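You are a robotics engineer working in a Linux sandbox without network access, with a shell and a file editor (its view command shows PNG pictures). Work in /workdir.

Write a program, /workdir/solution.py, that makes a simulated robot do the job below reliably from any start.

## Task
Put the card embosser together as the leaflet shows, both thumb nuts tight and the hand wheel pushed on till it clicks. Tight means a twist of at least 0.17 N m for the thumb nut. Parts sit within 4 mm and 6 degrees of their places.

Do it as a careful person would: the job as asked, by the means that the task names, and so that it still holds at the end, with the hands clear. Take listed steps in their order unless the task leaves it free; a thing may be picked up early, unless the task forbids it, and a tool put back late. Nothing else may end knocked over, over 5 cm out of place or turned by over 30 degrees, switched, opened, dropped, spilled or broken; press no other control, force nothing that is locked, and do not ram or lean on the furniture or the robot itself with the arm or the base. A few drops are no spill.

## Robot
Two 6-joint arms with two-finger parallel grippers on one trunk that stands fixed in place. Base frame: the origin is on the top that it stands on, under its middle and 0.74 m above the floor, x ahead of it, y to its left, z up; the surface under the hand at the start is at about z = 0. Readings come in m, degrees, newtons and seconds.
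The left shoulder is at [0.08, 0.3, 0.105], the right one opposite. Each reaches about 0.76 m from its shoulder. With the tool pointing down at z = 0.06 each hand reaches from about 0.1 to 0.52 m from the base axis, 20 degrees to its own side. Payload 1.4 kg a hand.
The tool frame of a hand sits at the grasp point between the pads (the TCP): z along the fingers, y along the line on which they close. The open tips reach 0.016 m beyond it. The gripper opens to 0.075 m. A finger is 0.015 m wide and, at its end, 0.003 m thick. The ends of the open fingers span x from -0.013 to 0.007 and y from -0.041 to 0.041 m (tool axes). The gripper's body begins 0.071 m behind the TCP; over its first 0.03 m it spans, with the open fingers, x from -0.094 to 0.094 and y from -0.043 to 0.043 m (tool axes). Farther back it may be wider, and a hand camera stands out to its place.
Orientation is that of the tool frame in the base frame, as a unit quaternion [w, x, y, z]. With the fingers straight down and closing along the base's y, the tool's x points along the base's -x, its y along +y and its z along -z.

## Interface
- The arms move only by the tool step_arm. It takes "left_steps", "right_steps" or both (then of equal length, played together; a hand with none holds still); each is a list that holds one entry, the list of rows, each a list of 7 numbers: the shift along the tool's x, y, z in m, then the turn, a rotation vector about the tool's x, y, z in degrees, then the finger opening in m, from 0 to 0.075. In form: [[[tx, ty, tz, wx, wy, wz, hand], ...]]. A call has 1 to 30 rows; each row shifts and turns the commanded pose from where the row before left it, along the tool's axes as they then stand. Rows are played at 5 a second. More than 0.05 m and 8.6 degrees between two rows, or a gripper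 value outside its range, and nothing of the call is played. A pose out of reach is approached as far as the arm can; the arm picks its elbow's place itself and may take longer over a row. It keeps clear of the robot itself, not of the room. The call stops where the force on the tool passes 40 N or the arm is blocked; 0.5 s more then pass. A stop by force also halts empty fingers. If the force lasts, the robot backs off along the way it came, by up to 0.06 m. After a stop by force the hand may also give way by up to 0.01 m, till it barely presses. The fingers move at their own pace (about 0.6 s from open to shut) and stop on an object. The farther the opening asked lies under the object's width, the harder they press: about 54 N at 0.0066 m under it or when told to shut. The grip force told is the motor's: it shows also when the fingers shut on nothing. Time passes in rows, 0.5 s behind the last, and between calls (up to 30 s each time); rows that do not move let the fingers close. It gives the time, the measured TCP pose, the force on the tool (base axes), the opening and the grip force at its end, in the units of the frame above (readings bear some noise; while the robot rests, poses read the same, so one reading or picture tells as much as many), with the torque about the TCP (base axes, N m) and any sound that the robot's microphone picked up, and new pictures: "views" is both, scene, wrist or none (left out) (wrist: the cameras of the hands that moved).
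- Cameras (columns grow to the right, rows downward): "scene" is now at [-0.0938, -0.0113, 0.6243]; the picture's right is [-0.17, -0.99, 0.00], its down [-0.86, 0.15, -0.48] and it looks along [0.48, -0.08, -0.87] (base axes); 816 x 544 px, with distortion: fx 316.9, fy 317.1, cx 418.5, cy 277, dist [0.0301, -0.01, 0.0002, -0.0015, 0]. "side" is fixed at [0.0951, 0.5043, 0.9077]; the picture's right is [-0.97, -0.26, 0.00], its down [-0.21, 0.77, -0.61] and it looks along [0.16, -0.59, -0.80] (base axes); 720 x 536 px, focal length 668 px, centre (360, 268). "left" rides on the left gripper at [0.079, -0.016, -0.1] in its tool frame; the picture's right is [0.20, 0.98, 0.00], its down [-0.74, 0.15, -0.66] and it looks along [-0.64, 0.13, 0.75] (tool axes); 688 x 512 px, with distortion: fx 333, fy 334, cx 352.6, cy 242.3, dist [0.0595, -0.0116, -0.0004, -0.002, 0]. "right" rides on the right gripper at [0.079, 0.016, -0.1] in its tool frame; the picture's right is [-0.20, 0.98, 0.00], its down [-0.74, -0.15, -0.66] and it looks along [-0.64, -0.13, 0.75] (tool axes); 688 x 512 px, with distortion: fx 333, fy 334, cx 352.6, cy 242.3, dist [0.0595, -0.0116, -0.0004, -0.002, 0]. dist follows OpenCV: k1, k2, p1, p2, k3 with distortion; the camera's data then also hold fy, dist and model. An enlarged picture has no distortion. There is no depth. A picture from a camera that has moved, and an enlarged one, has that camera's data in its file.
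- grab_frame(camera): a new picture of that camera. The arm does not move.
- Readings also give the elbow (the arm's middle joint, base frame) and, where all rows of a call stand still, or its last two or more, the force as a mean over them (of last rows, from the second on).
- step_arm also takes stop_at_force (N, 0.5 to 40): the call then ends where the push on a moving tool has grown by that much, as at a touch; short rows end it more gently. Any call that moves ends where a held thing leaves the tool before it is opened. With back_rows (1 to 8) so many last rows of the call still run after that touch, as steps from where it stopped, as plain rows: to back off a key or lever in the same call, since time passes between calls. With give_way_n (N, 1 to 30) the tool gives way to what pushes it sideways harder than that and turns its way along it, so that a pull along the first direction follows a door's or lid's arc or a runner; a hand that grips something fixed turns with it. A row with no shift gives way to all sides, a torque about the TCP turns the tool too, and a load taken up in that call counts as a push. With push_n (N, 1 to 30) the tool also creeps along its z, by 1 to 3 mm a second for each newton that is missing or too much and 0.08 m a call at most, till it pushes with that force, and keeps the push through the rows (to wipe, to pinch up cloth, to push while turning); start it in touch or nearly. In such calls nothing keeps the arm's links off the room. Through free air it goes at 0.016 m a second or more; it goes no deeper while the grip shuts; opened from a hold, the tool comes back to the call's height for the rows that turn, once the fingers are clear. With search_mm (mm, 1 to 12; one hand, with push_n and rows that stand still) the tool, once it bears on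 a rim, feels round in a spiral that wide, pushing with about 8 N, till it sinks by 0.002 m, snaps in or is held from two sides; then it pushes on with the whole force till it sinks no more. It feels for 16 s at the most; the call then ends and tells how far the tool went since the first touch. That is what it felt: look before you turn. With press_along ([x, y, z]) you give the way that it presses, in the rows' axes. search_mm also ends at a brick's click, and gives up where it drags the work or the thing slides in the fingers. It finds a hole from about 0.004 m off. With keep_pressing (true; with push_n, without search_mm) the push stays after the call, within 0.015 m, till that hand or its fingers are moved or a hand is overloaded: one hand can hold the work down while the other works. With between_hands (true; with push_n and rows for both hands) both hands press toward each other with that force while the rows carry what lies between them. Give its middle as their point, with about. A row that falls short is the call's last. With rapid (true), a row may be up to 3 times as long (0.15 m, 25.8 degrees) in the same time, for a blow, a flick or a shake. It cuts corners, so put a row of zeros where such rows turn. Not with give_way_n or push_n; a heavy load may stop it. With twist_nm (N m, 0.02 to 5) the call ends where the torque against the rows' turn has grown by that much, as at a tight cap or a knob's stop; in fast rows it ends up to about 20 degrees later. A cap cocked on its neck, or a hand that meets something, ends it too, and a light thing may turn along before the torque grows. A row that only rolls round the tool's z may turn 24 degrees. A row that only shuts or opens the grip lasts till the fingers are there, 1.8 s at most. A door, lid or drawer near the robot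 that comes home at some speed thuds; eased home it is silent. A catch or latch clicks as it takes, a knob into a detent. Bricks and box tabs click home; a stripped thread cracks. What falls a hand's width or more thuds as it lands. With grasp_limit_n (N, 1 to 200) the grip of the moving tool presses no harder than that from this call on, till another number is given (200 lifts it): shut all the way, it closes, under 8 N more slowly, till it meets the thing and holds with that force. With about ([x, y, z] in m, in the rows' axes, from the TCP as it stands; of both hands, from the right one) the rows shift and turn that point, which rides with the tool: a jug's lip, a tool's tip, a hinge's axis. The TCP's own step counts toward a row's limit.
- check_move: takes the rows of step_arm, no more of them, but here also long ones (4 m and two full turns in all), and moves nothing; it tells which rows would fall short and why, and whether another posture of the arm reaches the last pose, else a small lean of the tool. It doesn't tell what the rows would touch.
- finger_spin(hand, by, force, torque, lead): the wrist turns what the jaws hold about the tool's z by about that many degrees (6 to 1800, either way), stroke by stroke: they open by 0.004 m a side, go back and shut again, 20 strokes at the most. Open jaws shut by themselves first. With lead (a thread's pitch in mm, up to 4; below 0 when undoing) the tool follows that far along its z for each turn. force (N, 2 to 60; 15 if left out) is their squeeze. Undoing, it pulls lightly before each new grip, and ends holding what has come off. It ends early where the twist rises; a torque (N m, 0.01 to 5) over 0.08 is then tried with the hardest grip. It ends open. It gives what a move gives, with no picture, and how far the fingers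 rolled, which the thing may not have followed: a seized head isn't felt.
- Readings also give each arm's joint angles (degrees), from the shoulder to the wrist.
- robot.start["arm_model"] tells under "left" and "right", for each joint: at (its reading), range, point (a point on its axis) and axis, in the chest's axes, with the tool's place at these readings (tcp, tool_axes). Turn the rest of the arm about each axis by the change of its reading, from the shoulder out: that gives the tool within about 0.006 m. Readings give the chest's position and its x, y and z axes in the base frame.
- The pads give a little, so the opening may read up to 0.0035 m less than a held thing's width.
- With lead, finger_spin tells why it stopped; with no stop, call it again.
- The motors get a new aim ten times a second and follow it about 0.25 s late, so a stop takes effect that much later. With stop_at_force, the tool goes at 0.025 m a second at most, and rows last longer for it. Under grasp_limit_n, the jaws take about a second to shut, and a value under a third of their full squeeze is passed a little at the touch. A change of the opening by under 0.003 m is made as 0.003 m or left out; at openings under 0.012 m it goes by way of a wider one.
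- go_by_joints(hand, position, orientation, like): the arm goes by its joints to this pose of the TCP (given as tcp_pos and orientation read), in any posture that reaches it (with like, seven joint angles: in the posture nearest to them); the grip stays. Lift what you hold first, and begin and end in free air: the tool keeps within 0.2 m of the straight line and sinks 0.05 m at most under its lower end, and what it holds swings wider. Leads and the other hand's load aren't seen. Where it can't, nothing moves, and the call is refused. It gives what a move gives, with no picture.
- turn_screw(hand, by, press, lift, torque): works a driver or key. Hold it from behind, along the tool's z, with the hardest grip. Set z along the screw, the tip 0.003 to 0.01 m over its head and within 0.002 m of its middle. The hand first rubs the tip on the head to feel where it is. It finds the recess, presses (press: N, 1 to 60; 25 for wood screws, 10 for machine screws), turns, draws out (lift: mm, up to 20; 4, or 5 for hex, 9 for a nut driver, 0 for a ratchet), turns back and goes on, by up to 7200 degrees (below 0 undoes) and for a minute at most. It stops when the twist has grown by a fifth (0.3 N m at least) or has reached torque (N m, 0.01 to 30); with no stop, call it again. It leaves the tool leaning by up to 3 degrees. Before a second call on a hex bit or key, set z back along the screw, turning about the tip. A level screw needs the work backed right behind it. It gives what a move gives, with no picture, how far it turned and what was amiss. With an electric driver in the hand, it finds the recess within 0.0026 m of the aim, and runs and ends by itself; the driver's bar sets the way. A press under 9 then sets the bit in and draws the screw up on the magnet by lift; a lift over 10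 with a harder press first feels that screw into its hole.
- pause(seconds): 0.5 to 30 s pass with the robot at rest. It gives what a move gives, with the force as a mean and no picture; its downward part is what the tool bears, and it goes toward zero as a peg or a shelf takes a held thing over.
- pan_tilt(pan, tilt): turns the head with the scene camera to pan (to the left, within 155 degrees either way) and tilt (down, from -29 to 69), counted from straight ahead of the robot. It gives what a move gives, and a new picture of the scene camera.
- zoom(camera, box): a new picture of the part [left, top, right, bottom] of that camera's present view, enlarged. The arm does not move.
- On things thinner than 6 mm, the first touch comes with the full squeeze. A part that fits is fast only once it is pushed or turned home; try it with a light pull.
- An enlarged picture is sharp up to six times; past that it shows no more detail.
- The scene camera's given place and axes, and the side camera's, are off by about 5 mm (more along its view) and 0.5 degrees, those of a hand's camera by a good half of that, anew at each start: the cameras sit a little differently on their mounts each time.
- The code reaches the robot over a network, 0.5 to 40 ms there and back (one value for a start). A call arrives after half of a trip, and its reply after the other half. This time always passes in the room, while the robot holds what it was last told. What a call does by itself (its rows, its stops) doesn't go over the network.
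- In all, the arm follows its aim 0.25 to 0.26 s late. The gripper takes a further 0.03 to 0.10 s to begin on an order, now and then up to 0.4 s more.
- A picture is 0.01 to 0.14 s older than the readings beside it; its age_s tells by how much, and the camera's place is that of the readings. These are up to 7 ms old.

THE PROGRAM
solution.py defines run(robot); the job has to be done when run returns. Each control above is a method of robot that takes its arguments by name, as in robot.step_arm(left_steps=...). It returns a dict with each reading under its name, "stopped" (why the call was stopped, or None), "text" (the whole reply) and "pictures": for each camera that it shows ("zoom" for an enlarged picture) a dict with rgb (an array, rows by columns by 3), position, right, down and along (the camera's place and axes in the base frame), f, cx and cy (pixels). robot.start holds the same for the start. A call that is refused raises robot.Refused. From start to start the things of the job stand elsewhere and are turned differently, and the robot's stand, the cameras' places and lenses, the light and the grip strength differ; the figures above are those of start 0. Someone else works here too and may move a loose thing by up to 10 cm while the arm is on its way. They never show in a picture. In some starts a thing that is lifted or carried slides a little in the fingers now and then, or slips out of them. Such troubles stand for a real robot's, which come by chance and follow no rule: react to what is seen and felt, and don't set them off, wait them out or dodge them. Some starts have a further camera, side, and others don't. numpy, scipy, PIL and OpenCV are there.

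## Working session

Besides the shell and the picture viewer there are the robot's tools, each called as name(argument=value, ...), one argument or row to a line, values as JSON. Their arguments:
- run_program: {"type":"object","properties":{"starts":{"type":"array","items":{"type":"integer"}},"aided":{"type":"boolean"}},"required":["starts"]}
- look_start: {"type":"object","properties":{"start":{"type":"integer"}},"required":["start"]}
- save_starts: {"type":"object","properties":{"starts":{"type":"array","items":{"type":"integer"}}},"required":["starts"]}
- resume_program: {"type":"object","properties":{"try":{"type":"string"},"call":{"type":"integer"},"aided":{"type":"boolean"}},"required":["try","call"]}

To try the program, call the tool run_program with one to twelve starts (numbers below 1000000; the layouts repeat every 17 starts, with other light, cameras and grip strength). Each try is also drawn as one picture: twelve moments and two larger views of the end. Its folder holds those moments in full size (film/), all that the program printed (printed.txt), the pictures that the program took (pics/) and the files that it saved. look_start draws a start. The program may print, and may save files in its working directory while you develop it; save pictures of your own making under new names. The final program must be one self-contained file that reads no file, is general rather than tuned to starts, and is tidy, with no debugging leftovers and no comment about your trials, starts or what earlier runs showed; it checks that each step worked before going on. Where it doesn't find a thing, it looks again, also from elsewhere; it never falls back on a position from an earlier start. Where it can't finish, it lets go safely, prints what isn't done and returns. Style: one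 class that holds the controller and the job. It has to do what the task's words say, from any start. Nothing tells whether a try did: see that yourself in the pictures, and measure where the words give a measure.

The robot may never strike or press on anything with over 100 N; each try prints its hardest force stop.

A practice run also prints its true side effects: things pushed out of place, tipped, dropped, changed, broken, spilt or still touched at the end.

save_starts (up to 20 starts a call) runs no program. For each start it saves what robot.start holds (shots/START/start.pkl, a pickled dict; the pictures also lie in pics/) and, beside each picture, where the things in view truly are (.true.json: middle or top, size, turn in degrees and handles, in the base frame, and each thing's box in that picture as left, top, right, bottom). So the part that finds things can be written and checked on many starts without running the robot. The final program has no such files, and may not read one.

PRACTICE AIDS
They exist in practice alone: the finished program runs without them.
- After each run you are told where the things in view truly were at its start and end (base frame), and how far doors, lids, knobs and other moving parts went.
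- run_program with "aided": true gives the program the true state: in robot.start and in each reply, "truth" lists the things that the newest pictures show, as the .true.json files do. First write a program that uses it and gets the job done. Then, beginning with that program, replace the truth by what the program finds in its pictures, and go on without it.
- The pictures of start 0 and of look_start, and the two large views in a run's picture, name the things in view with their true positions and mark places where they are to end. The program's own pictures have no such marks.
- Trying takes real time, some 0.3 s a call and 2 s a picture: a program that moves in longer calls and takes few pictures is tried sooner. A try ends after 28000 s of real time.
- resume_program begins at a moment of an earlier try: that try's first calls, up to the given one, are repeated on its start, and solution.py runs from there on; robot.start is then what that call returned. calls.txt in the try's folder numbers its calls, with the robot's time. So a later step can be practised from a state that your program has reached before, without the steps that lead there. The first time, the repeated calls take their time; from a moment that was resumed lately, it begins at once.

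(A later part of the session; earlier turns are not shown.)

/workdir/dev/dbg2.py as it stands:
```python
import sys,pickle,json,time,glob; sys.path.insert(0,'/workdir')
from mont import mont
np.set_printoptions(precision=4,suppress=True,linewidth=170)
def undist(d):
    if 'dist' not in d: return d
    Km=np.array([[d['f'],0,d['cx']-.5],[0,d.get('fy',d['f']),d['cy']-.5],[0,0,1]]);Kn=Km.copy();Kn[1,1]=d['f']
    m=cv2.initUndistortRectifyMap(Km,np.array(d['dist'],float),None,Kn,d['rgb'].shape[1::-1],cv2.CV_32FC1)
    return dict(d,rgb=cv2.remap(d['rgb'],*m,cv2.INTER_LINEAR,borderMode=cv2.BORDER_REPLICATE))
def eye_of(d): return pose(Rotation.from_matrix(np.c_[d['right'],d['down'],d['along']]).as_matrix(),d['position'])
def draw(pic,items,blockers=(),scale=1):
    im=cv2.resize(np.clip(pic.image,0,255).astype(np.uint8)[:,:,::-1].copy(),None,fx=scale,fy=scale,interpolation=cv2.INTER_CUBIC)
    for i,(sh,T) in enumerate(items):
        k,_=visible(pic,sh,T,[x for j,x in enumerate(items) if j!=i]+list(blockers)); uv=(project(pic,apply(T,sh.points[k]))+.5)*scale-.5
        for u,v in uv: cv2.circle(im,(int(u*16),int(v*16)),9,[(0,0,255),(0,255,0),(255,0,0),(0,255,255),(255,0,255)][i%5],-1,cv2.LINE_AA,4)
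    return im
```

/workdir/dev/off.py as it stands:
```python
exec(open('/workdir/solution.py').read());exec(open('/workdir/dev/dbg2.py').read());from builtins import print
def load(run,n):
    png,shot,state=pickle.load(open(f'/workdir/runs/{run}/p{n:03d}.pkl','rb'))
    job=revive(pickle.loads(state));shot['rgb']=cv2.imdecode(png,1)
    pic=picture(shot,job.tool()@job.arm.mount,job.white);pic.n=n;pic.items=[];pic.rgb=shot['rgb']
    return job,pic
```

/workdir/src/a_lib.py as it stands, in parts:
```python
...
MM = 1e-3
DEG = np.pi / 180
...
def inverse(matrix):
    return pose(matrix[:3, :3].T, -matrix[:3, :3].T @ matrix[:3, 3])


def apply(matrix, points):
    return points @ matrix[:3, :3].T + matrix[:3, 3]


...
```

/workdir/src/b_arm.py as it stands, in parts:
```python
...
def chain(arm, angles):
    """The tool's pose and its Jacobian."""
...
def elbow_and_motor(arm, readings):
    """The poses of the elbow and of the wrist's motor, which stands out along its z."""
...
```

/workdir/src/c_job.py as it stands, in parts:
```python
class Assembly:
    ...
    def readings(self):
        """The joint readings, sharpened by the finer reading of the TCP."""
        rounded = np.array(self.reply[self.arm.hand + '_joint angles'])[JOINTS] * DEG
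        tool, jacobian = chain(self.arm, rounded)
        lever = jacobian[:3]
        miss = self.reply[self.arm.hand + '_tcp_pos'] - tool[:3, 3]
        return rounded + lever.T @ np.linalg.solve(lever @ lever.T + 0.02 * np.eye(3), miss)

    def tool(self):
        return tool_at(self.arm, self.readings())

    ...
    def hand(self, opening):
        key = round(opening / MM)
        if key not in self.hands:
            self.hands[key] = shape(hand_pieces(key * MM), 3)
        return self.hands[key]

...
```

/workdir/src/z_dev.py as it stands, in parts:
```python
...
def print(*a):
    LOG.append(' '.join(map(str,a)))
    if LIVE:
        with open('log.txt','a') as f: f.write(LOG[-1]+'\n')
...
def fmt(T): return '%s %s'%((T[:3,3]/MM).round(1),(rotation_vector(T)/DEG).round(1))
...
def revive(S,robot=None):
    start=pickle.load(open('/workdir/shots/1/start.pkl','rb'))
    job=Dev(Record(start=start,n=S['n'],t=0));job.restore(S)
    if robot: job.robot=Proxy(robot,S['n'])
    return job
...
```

View /workdir/v/a.png

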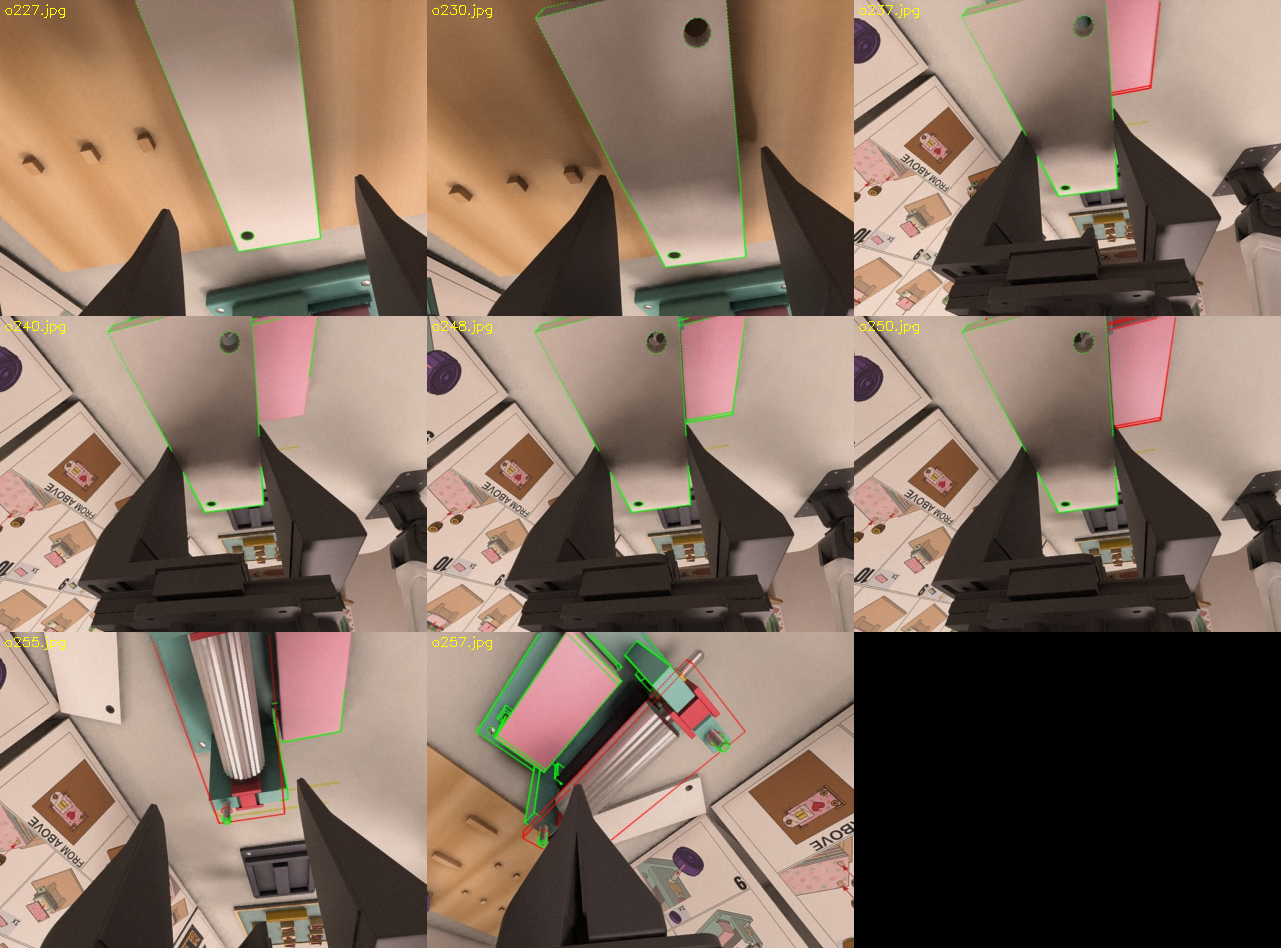

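```bash
cd /workdir/dev && cat > t53.py <<'E'
exec(open('/workdir/dev/off.py').read())
def states(run,a,b):
    for f in sorted(glob.glob(f'../runs/{run}/p*.pkl')):
        n=int(f[-7:-4])
        if a<=n<=b: yield n,pickle.loads(pickle.load(open(f,'rb'))[2])
if __name__=='__main__':
  for run,a,b in (('042_start23',205,258),):
    for n,S in states(run,a,b): print(n,fmt(S['frame']['pose']),S['held'],np.round(S['reply']['right_tcp_pos'],3))
  for run,a,b in (('042_start31',178,200),('042_start19',168,182),('042_start22',592,603)):
    j=None
    for n,S in states(run,a,b):
        if j is None: j=revive(S)
        j.reply=S['reply'];r=j.readings();T=j.tool();R=chain(j.arm,r)[0];P=j.hand(.038).probes
        W=apply(inverse(j.site)@T,P);k=W[:,1].argmin()
        print(run,n,'hand min y from site %.1f'%(W[k,1]/MM),'raw %.1f'%(apply(R,P)[:,1].min()/MM),(P[k]/MM).round(),'z %.0f'%(W[k,2]/MM),S['reply']['right_contact_force'],'motor %.0f'%(apply(inverse(j.site)@elbow_and_motor(j.arm,r)[1],j.bulges[1].probes)[:,1].min()/MM),(r/DEG).round())
E
python3 t53.py
```

```text
209 [369.4 -67.2  -0.1] [-0.  -0.1 -0.1] [6] [0.372 0.006 0.153]
212 [370.4 -65.7   0.4] [ 0.5 -0.1 -0.3] [6] [0.372 0.007 0.134]
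214 [370.5 -66.3  -0.4] [ 0.4  0.  -0.3] [6] [0.373 0.006 0.134]
216 [370.2 -65.8  -0.3] [ 0.5  0.1 -0.2] [6] [0.373 0.006 0.14 ]
218 [369.9 -65.3  -0.5] [ 0.5  0.1 -0.1] [6] [0.372 0.007 0.133]
220 [370.  -65.6  -0.4] [ 0.5  0.  -0.1] [6] [0.373 0.007 0.125]
225 [370.1 -66.   -1.2] [ 0.3 -0.2  0. ] [] [0.374 0.01  0.162]
227 [370.2 -65.7  -0.3] [ 0.3 -0.1 -0.2] [] [ 0.342 -0.276  0.08 ]
230 [370.2 -65.7  -0.3] [ 0.3 -0.1 -0.2] [] [ 0.344 -0.276  0.032]
232 [370.2 -65.7  -0.3] [ 0.3 -0.1 -0.2] [] [ 0.345 -0.276  0.028]
237 [370.2 -65.7  -0.3] [ 0.3 -0.1 -0.2] [7] [ 0.375 -0.056  0.157]
240 [370.2 -65.7  -0.3] [ 0.3 -0.1 -0.2] [7] [ 0.377 -0.057  0.139]
242 [371.1 -67.5  -0.3] [-0.3 -0.  -0.4] [7] [ 0.378 -0.057  0.142]
244 [371.9 -68.4   1.6] [-0.  -0.1 -0.4] [7] [ 0.378 -0.058  0.141]
246 [372.  -69.4   1.8] [-0.2 -0.1 -0.5] [7] [ 0.378 -0.06   0.141]
248 [372.9 -71.5   4.1] [ 0.  -0.1 -0.5] [7] [ 0.38  -0.063  0.144]
250 [372.8 -71.9   4.6] [-0.3  0.3 -0.4] [7] [ 0.38  -0.062  0.136]
255 [372.8 -71.9   4.6] [-0.3  0.3 -0.4] [] [ 0.381 -0.06   0.182]
257 [371.2 -65.1  -1.9] [ 0.2 -0.   0.1] [] [ 0.344 -0.057  0.166]
042_start31 179 hand min y from site -422.3 raw -439.4 [  98.   28. -108.] z 246 [-1.6, 6.3, 1.1] motor -310 [  2. -31. 127.  84.  92. -86.]
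042_start31 182 hand min y from site -422.4 raw -440.6 [  98.   28. -108.] z 234 [-0.1, 9.0, -0.3] motor -303 [  4. -31. 134.  77. 100. -84.]
042_start31 184 hand min y from site -422.1 raw -440.8 [  98.    4. -108.] z 229 [-0.8, 0.3, -1.3] motor -300 [  5. -30. 138.  73. 105. -83.]
042_start31 186 hand min y from site -422.3 raw -441.0 [  98.    4. -108.] z 221 [-1.9, 5.2, 1.8] motor -301 [  4. -29. 139.  72. 104. -83.]
042_start31 188 hand min y from site -422.4 raw -441.1 [  98.    4. -108.] z 217 [-1.8, 5.3, 0.7] motor -301 [  4. -29. 140.  71. 105. -82.]
042_start31 193 hand min y from site -422.9 raw -439.7 [  98.   28. -108.] z 251 [-1.0, 3.4, -0.3] motor -308 [  2. -31. 126.  83.  93. -87.]
042_start31 196 hand min y from site -423.1 raw -440.9 [  98.   28. -108.] z 243 [-2.0, 1.5, -0.3] motor -301 [  4. -31. 134.  77. 103. -85.]
042_start31 198 hand min y from site -422.7 raw -441.1 [  98.   28. -108.] z 230 [-2.0, 0.3, -0.2] motor -300 [  5. -30. 138.  73. 105. -84.]
042_start31 200 hand min y from site -422.6 raw -441.0 [  98.   28. -108.] z 217 [-2.6, 5.3, 0.0] motor -301 [  4. -29. 139.  71. 104. -84.]
042_start19 168 hand min y from site -117.5 raw -137.1 [  98.   28. -114.] z 234 [-2.5, -3.2, -2.2] motor 17 [ 47.  28.  66.  79.  82. -43.]
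042_start19 170 hand min y from site -425.7 raw -441.4 [  98.   30. -110.] z 256 [-1.2, 7.0, 2.1] motor -312 [   2.  -36.  126.   84.   91. -100.]
042_start19 173 hand min y from site -425.9 raw -442.1 [  98.   30. -110.] z 255 [-0.7, 5.3, -0.1] motor -307 [   4.  -38.  130.   81.   96. -100.]
042_start19 175 hand min y from site -426.0 raw -442.5 [  98.   30. -110.] z 254 [-2.0, 3.8, -0.1] motor -304 [   5.  -38.  132.   79.   99. -100.]
042_start19 177 hand min y from site -425.6 raw -442.3 [  98.   30. -110.] z 238 [-1.4, 1.2, -1.4] motor -302 [  5. -37. 137.  76. 101. -99.]
042_start19 179 hand min y from site -425.6 raw -442.4 [  98.   30. -110.] z 230 [-2.9, 7.8, 1.0] motor -303 [  5. -36. 138.  75. 101. -98.]
042_start22 593 hand min y from site -422.4 raw -437.6 [  98.    4. -108.] z 221 [0.5, 5.3, 3.0] motor -303 [  4.  -7. 122.  67. 102. -88.]
042_start22 596 hand min y from site -422.3 raw -437.8 [  98.    4. -108.] z 186 [-0.3, 12.7, 9.4] motor -302 [  4.  -4. 129.  56. 105. -89.]
042_start22 598 hand min y from site -422.5 raw -438.0 [  98.    4. -108.] z 177 [-0.7, 11.9, 6.0] motor -303 [  4.  -4. 130.  54. 103. -89.]
042_start22 600 hand min y from site -422.7 raw -438.1 [  98.    4. -108.] z 175 [-0.5, 18.4, 7.7] motor -303 [  3.  -4. 130.  53. 103. -89.]
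042_start22 602 hand min y from site -422.9 raw -438.4 [  98.    4. -108.] z 175 [-0.9, 21.0, 7.7] motor -303 [  3.  -4. 130.  53. 103. -89.]
```

```bash
cd /workdir && wc -l src/*.py && sed -n 1,420p src/c_job.py
```

```text
  443 src/a_lib.py
  190 src/b_arm.py
  853 src/c_job.py
   81 src/z_dev.py
 1567 total


class Assembly:
    """Controls the robot and does the job. LookupError tells that the held part is gone from
    the fingers, RuntimeError that a step can't be done."""

    def __init__(self, robot):
        self.robot, self.reply = robot, robot.start
        self.arm = arm_of(robot.start, 'right')
        self.frame = thing('frame', frame_pieces())
        self.parts = [thing(kind, part_pieces(kind), seat) for kind, seat in STEPS]
        self.room = shape(room_pieces(), 200)
        self.columns = shape([lathe((49, 0), (49, 260), at=self.arm.points[1][:2] / MM, n=12),
                              lathe((55, 0), (55, 600), n=12)], 20)
        self.bulges = [shape([lathe((93, 0), (93, 1))], 30), shape([lathe((35, 0), (35, 62), n=16)], 20)]
        self.built, self.site = self.frame, None
        self.hands, self.white, self.held, self.clicked = {}, None, None, False

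    # ------------------------------------------------------------ moving

    def readings(self):
        """The joint readings, sharpened by the finer reading of the TCP."""
        rounded = np.array(self.reply[self.arm.hand + '_joint angles'])[JOINTS] * DEG
        tool, jacobian = chain(self.arm, rounded)
        lever = jacobian[:3]
        miss = self.reply[self.arm.hand + '_tcp_pos'] - tool[:3, 3]
        return rounded + lever.T @ np.linalg.solve(lever @ lever.T + 0.02 * np.eye(3), miss)

    def tool(self):
        return tool_at(self.arm, self.readings())

    def play(self, path, extra=0.0, **options):
        """Sends the joints along a path of wanted readings, with extra angles on top."""
        arm = self.arm
        rows = []
        for command in np.clip(np.array(path) + extra - arm.sag, arm.limits[0] + DEG, arm.limits[1] - DEG):
            aim = chain(arm, command)[0]
            whole = difference(aim, arm.aim)
            for left in range(int(max(norm(whole[:3]) / 0.048, norm(whole[3:]) / DEG / 8.4)) + 1, 0, -1):
                step = inverse(arm.aim) @ moved(arm.aim, difference(aim, arm.aim) / left)
                row = np.r_[step[:3, 3].round(4), (rotation_vector(step) / DEG).round(2)]
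                arm.aim = arm.aim @ pose(rotation(row[3:] * DEG), row[:3])
                rows.append([*row.tolist(), float(arm.opening)])
        arm.goal = path[-1]
        for first in range(0, len(rows), 30):
            self.reply = self.robot.step_arm(**{arm.hand + '_steps': [rows[first:first + 30]]}, **options)
            self.clicked |= any(sound in self.reply['text'] for sound in ('snap', 'click'))
            cut_short = self.reply['stopped'] or 'as far as the arm can' in self.reply['text']
            lost = self.held and not self.holding()
            if cut_short or lost:
                arm.goal = self.readings()
            if cut_short:
                arm.aim, arm.adrift = chain(arm, arm.goal)[0], True
            if lost:
                raise LookupError(f'the {self.held.kind} has left the fingers')
            if cut_short:
                return False
        return True

    def moor(self):
        """Sets the commanded pose anew, by a move of the joints, if a stop has left it unknown."""
        arm = self.arm
        if arm.adrift:
            aim = chain(arm, arm.goal)[0]
            try:
                self.reply = self.robot.go_by_joints(
                    hand=arm.hand, position=aim[:3, 3].tolist(), like=np.insert(arm.goal / DEG, 2, 0).tolist(),
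                    orientation=np.roll(Rotation.from_matrix(aim[:3, :3]).as_quat(), 1).tolist())
            except self.robot.Refused as refusal:
                print('  moor refused',refusal)#DEV
                return
            print('  moored',(self.readings()-arm.goal)/DEG)#DEV
            arm.aim, arm.sag, arm.adrift = aim, np.zeros(6), False

    def follow(self, path, **options):
        """Plays a path, leading each moving joint by what friction holds it back."""
        path = np.array(path)
        speed = np.diff(np.vstack([self.arm.goal, path]), axis=0)
        total = np.abs(speed).sum(0)
        lead = friction(path) * 0.85 * np.sign(speed) * np.minimum(total / (0.6 * DEG), 1)
        return self.play(path, lead, **options)

    def glide(self, target, stride=0.008):
        """Moves the tool along a straight line."""
        start = tool_at(self.arm, self.arm.goal)
        step = difference(target, start)
        count = int(max(norm(step[:3]) / stride, norm(step[3:]) / DEG / 4)) + 1
        path = [readings_for(self.arm, moved(start, step * (i + 1) / count)) for i in range(count)]
        if min(slack(self.arm, readings) for readings in path) < -1.5:
            raise RuntimeError('the way is out of reach')
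        self.follow(path)

    def shake(self, goal, extra=0.0):
        """Shakes the joints out of their friction, ever more gently, so that they rest on goal."""
        swings = np.repeat(np.linspace(1.3, 0.55, 14) * (-1) ** np.arange(14), 2)
        self.play([goal] * 30, extra + np.outer(np.r_[swings, 0, 0], SHAKE * friction(goal)))

    def settle(self, goal=None):
        """Brings the free arm to rest on goal, and learns how it sags there."""
        goal = self.arm.goal if goal is None else goal
        self.shake(goal)
        self.arm.sag = np.clip(self.arm.sag + 0.7 * (self.readings() - goal), -1.5 * DEG, 1.5 * DEG)

    def set_fingers(self, opening, limit=200):
        self.arm.opening = min(opening, OPEN)
        rows = [[0.0] * 6 + [self.arm.opening]] * 2
        self.reply = self.robot.step_arm(**{self.arm.hand + '_steps': [rows]}, grasp_limit_n=limit)

    def at_height(self, tool, height):
        """Readings for the tool at a height, drawn outward as far as the elbow and the camera need."""
        outward = unit((tool[:3, 3] - self.arm.points[0]) * (1, 1, 0))
        options = []
        for way in range(0, 80, 8):
            readings = raised(self.arm, shift(outward * way) @ tool, height)
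            if readings is not None:
                options.append((self.room_gap(readings, self.arm.opening) - 0.1 * way * MM, way, readings))
                if options[-1][0] > -0.1 * way * MM or options[-1][0] < options[0][0]:
                    break
        return max(options)[2] if options else None

    def ladder(self, readings, height, stride=0.02):
        """Readings from these up to a height."""
        tool = tool_at(self.arm, readings)
        heights = np.linspace(tool[2, 3], height, int((height - tool[2, 3]) / stride + 0.9) + 1)[1:]
        return [readings] + [self.at_height(tool, z) for z in heights]

    def rise(self, millimetres):
        path = self.ladder(self.arm.goal, tool_at(self.arm, self.arm.goal)[2, 3] + millimetres * MM, 0.008)
        self.follow([readings for readings in path if readings is not None])

    def travel(self, target):
        """Takes the tool to the readings target, over whatever stands in between."""
        arm = self.arm
        if target is None:
            raise RuntimeError('the way is out of reach')
        self.moor()

        def gaps(path):
            return np.min([(self.clearance(step, arm.opening), self.room_gap(step, arm.opening)) for step in path], 0)

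        need = np.minimum((0.018, 0.006), gaps([arm.goal, target]) - 0.002)
        low = max(tool_at(arm, end)[2, 3] for end in (arm.goal, target))
        best = Record(margin=-np.inf, stops=None)
        for height in np.arange(low, max(low, 0.26) + 0.01, 0.02):
            up, down = self.ladder(arm.goal, height), self.ladder(target, height)
            if any(readings is None for readings in up + down):
                continue
            over = between(arm, up[-1], down[-1])
            if len(over) <= 3 or min(self.lowest(readings) for readings in over) > 0.07:
                gap = gaps(over)
                if (gap > np.minimum(need, 0) - 0.002).all() and (gap - need).min() > best.margin:
                    best = Record(margin=(gap - need).min(), stops=up + down[::-1])
                if best.margin > 0:
                    break
        if best.stops is None:
            raise RuntimeError('there is no clear way')
        self.follow([step for a, b in zip(best.stops, best.stops[1:]) for step in between(arm, a, b)])

    def hover(self, tool, millimetres=0):
        self.travel(self.at_height(tool, tool[2, 3] + millimetres * MM))

    # ------------------------------------------------------------ room to move

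    def hand(self, opening):
        key = round(opening / MM)
        if key not in self.hands:
            self.hands[key] = shape(hand_pieces(key * MM), 3)
        return self.hands[key]

    def standing(self, without=None):
        """The models and poses of the things whose places are known."""
        return [(item.coarse, item.pose) for item in [self.frame] + self.parts
                if item.pose is not None and item is not self.held and item is not without]

    def carried(self, tool, opening):
        load = [(self.held.coarse, tool @ self.held.grip)] if self.held else []
        return [(self.hand(opening), tool)] + load

    def lowest(self, readings):
        movers = self.carried(tool_at(self.arm, readings), self.arm.opening)
        return min(apply(at, model.probes)[:, 2].min() for model, at in movers)

    def clearance(self, readings, opening, loaded=True, without=None):
        """The gap that the hand and its load leave to the frame and the parts."""
        return least_gap(self.carried(tool_at(self.arm, readings), opening)[:1 + loaded], self.standing(without))

    def room_gap(self, readings, opening, loaded=True):
        """The gap that the arm and its load leave to the room and to the robot's columns."""
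        gap = least_gap(self.carried(chain(self.arm, readings)[0], opening)[:1 + loaded], [(self.columns, np.eye(4))])
        if self.site is None:
            return gap
        movers = self.carried(tool_at(self.arm, readings), opening)[:1 + loaded]
        movers += zip(self.bulges, elbow_and_motor(self.arm, readings))
        return min(gap, least_gap(movers, [(self.room, self.site)]))

    def ease(self, tools, opening, without=None):
        """How comfortably the empty hand takes these poses, in degrees or mm to spare."""
        postures = [readings_for(self.arm, tool) for tool in tools]
        least = min(4.0, *[slack(self.arm, readings) for readings in postures])
        for readings in postures:
            if least > -8:
                least = min(least, self.room_gap(readings, opening, False) / MM,
                            self.clearance(readings, opening, False, without) / MM)
        return least

    # ------------------------------------------------------------ seeing

    def look(self, points=None):
        """A picture from the wrist camera, enlarged to take in the points."""
        lens = self.arm.lens
        middle, half = lens.size / 2, lens.size / 2
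        lens.eye = self.tool() @ self.arm.mount
        if points is not None:
            pixels = np.clip(project(lens, np.array(points)), 0, lens.size)
            half = half * np.clip((np.ptp(pixels, axis=0) / lens.size).max() * 1.1, 0.25, 1)
            middle = np.clip((pixels.min(0) + pixels.max(0)) / 2, half, lens.size - half)
        corners = np.r_[middle - half, middle + half].round().astype(int).tolist()
        shot = self.robot.zoom(camera=self.arm.hand, box=corners)['pictures']['zoom']
        return picture(shot, lens.eye, self.white)

    def around(self, item, margin):
        """Points that span a thing and a margin in mm round it."""
        at = item.pose if item is not self.held else self.tool() @ item.grip
        return (apply(at, item.coarse.probes)[:, None] + np.vstack([np.eye(3), -np.eye(3)]) * margin * MM).reshape(-1, 3)

    def blockers(self, item):
        """What may hide a thing from the camera."""
        hand = self.carried(self.tool(), self.reply[self.arm.hand + '_opening'])
        return hand[:1 if item is self.held else 2] + self.standing(item)

    def measure(self, pic, item, at, firmness, reach=12, across=Z, expected=None):
        """Fits a thing that should lie within reach mm of a pose. None if it isn't there."""
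        blockers = self.blockers(self.frame if item is self.built else item)
        pixels = reach * MM * pic.f / norm(apply(at, item.model.middle) - pic.eye[:3, 3])
        colour = item.kind if item.kind != 'frame' else None
        guess = slide(pic, colour, item.model, at, pixels, blockers, 2 if pixels < 50 else 4, across)
        best = max((fit(pic, item.model, start, firmness, blockers, at if expected is None else expected)
                    for start in (at, guess.pose)), key=lambda found: found.match)
        best.colour = colour_share(pic, item.kind, item.model, best.pose, blockers)
        return best if best.match > 0.6 and (best.colour > 0.5 or not colour or item is self.held) else None

    def search(self, pic, item, attitudes, step=0.04):
        """Looks for a thing all over the picture's part of the work area."""
        blockers = self.blockers(item)
        colour = cv2.integral(painted(pic, item.kind))
        level = 4 if item.model.radius > 0.04 else 2
        guesses = []
        for x in np.arange(0.12, 0.56, step):
            for y in np.arange(-0.48, 0.2, step):
                spot = apply(pose(place=(x, y, 0)) @ attitudes[0], item.model.middle)
                pixel, scale = project(pic, spot), pic.f / norm(spot - pic.eye[:3, 3])
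                (left, top), (right, bottom) = np.clip(
                    [pixel - step * scale, pixel + step * scale], 0, pic.size).astype(int)
                area = colour[bottom, right] - colour[top, right] - colour[bottom, left] + colour[top, left]
                if in_picture(pic, pixel) and area > (0.01 * scale) ** 2:
                    reach = 16 * np.ceil(0.65 * step * scale / 16)
                    guesses += [slide(pic, item.kind, item.coarse, pose(place=(x, y, 0)) @ attitude, reach,
                                      blockers[:1], level) for attitude in attitudes]
        guesses = [guess for guess in guesses if guess.share > 0.4 and self.vacant(item, guess.pose)]
        guesses.sort(key=lambda guess: -guess.score * min(guess.share + 0.3, 1))
        fits = [self.measure(pic, item, guess.pose, belief((10, 10, 4), (2, 2, 8)), 4) for guess in guesses[:8]]
        fits = [found for found in fits if found and found.match > 0.7 and found.colour > 0.7 and found.share > 0.45]
        return max(fits, key=lambda found: found.match + 0.1 * found.share, default=None)

    def vacant(self, item, at):
        """Whether a thing could lie there: in the room and not within another."""
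        if self.frame.pose is None:
            return True
        middle = apply(at, item.model.middle)
        x, y, _ = apply(inverse(self.site), middle)
        return x < 0.16 and y > -0.44 and all(
            norm(apply(other.pose, other.model.middle) - middle) > 0.016 for other in self.parts
            if other is not item and other is not self.held and other.pose is not None)

    def view_of(self, point, yaw, height=0.17):
        """Readings from which the camera has the point well in view."""
        hinge = unit(np.cross(point - self.arm.points[0], Z))
        sight = self.arm.mount[:3, :3] @ (0, -0.36, 1)
        for lean in range(0, 60, 3):
            axes = (turn(hinge, lean) @ turn(Z, yaw) @ turn(Y, 180))[:3, :3]
            eye, way = axes @ self.arm.mount[:3, 3], axes @ sight
            tool = pose(axes, point - eye - way * (point[2] - eye[2] - height) / way[2])
            readings = readings_for(self.arm, tool)
            if slack(self.arm, readings) > 0 and min(self.clearance(readings, self.arm.opening),
                                                     self.room_gap(readings, self.arm.opening)) > 0.008:
                return readings
        return None

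    def see_frame(self, pic, reach=10, firmness=belief(4, 0.7)):
        """Brings the frame's pose, and that of the parts in it, up to date."""
        expected = pose(self.site[:3, :3], self.frame.pose[:3, 3])
        found = self.measure(pic, self.built, self.frame.pose, firmness, reach, pic.eye[:3, 2], expected)
        if found:
            self.frame.pose = found.pose
            for part in self.parts:
                if part.fitted is not None:
                    part.pose = found.pose @ part.fitted
        return found

    def view_frame(self):
        self.arm.opening = 0.0
        self.travel(self.view_of(apply(self.site, np.array([-25, 0, 45]) * MM), -40, 0.16))

    def take_landmark(self, part):
        """Measures a fitted part well, so that it can stand in for the frame where that is hidden."""
        self.view_frame()
        pic = self.look()
        for _ in range(3):
            self.built = thing('frame', frame_pieces() + [
                placed(piece, other.fitted) for other in self.parts
                if other.kind in LANDMARKS and other.fitted is not None for piece in part_pieces(other.kind)])
            self.see_frame(pic)
            found = self.measure(pic, part, part.pose, belief((2, 2, 0.02), (0.01, 0.01, 2), self.frame.pose), 3)
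            print('  landmark',self.robot.n,found and ('%.2f'%found.match,fmt(inverse(self.seated(part))@found.pose)),fmt(self.frame.pose))#DEV
            if found:
                part.fitted = inverse(self.frame.pose) @ found.pose

    def see_stud(self, nut):
        """Finds just where the nut's stud stands, since the bridge plate has play on it."""
        stud = shape([lathe((3, 0.5), (3, 10.5), (2, 11.5), n=16)], 0.4)
        pic = self.look(apply(self.seated(nut), np.vstack([np.eye(3), -np.eye(3)]) * 0.04))
        self.see_frame(pic)
        at = self.frame.pose @ nut.seat
        found = fit(pic, stud, at, belief((1, 1, 0.02), 0.01, at), self.blockers(self.frame), widths=(3, 2, 1.5, 1))
        print('  stud',self.robot.n,'%.2f %.2f'%(found.match,found.share),fmt(inverse(at)@found.pose))#DEV
        pic.items.append((stud,found.pose,True,self.blockers(self.frame)))#DEV
        if found.match > 0.6 and norm(difference(found.pose, at)[:3]) < 0.002:
            nut.seat = inverse(self.frame.pose) @ found.pose

    # ------------------------------------------------------------ getting to know the place

    def align_camera(self, pic):
        """Finds how the camera really sits, from where the fingers show."""
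        outline, tool = finger_outline(self.reply[self.arm.hand + '_opening']), self.tool()
        guess = slide(pic, None, outline, tool, 24, across=pic.eye[:3, 2])
        found = fit(pic, outline, guess.pose, belief(5, 0.15), expected=tool)
        return inverse(found.pose) @ pic.eye if found.match > 0.85 else None

    def find_frame(self):
        for point, yaw in (((0.33, -0.04, 0.03), -60), ((0.36, -0.08, 0.03), 10), ((0.33, 0.06, 0.03), 40),
                           ((0.33, -0.2, 0.03), -60)):
            self.travel(self.view_of(np.array(point), yaw, 0.2))
            pic = self.look()
            self.white = pic.white
            found = self.search(pic, self.frame, [turn(Z, angle) for angle in (0, -7, 7, -14, 14)], 0.05)
            if found:
                self.frame.pose = self.site = found.pose
                return
        raise RuntimeError("the frame isn't to be seen")

    def calibrate(self):
        """Views the frame, which stands level on the table, from several sides, and works out
        the camera's mount and the errors of the joint readings from that."""
        arm, views, mounts = self.arm, [], []
        for x, y, yaw, height in ((30, -20, -55, 0.17), (30, 50, 0, 0.2), (-30, 20, 100, 0.17), (-50, -50, 50, 0.17),
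                                  (-10, -60, -10, 0.17)):
            target = self.view_of(apply(self.frame.pose, np.array([x, y, 40]) * MM), yaw, height)
            if target is None:
                continue
            self.travel(target)
            pic = self.look()
            mounts.append(self.align_camera(pic))
            if self.see_frame(pic, 25, belief(15, 5)):
                views.append((self.readings(), inverse(self.frame.pose) @ pic.eye))
        mounts = [difference(mount, arm.mount) for mount in mounts if mount is not None]
        if len(views) < 2 or not mounts:
            raise RuntimeError("the camera can't be calibrated")
        arm.mount = moved(arm.mount, np.median(mounts, axis=0))
        start = pose(place=self.frame.pose[:3, 3] * (1, 1, 0))

        def misses(x):
            frame = moved(start, np.r_[x[6:9], 0, 0, x[9]])
            errors = [difference(frame @ eye, chain(arm, readings + x[:6])[0] @ arm.mount) for readings, eye in views]
            return np.r_[(errors / np.repeat([1.2 * MM, 0.3 * DEG], 3)).ravel(),
                         x[:6] / (np.array([1, 1, 1, 1.5, 2, 3]) * DEG), x[8] / MM]

        x = least_squares(misses, np.zeros(10), x_scale=0.01).x
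        print((misses(x)[:-7].reshape(-1,6)*np.repeat([1.2,.3],3)).round(1))#DEV
        arm.offset = x[:6]
        self.frame.pose = self.site = moved(start, np.r_[x[6:9], 0, 0, x[9]])

    def attitudes(self, part):
        """The ways in which a part may lie."""
        step, span = {'thumb nut': (1, 0.5), 'rubber roller': (6, 360), 'hand wheel': (12, 180)}.get(
            part.kind, (6 if part.model.radius > 0.04 else 15, 180))
        return [shift(0, 0, height) @ turn(Z, yaw) for height in KINDS[part.kind].rest
                for yaw in np.arange(0, span, step) - span / 2]

    def survey(self, wanted):
        """Looks over the work area, view by view, until the wanted parts are found."""
        self.set_fingers(0.0)
        for x, y, yaw in ((-30, -180, -75), (-50, -290, -75), (60, -230, -20), (-110, -250, -60),
                          (-20, -230, 60), (-90, -60, -50), (0, 80, 50), (70, -60, 20)):
            target = self.view_of(apply(self.site, np.array([x, y, 15]) * MM), yaw)
            if target is None:
                continue
            self.travel(target)
            pic = self.look()
            for part in sorted(self.parts, key=lambda part: -part.model.radius):
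                if part.pose is None:
                    found = self.search(pic, part, self.attitudes(part))
                    part.pose = found and found.pose
            if all(part.pose is not None for part in wanted):
                return

    # ------------------------------------------------------------ choosing a grip

    def seated(self, part, back=0.0, twin=None):
        """The part's pose at its seat, or back mm before it."""
        twin = part.twin if twin is None else twin
        return self.frame.pose @ shift(KINDS[part.kind].way * back) @ part.seat @ twin

    def best_twin(self, part, ease_with):
        """The easiest of the part's like-looking turns, as (ease, twin)."""
        best = (-99.0, None)
        for index, twin in enumerate(KINDS[part.kind].twins):
            if best[0] < 3.5 - 0.1 * index:
                best = max(best, (ease_with(twin) - 0.1 * index, twin), key=lambda option: option[0])
        return best
```

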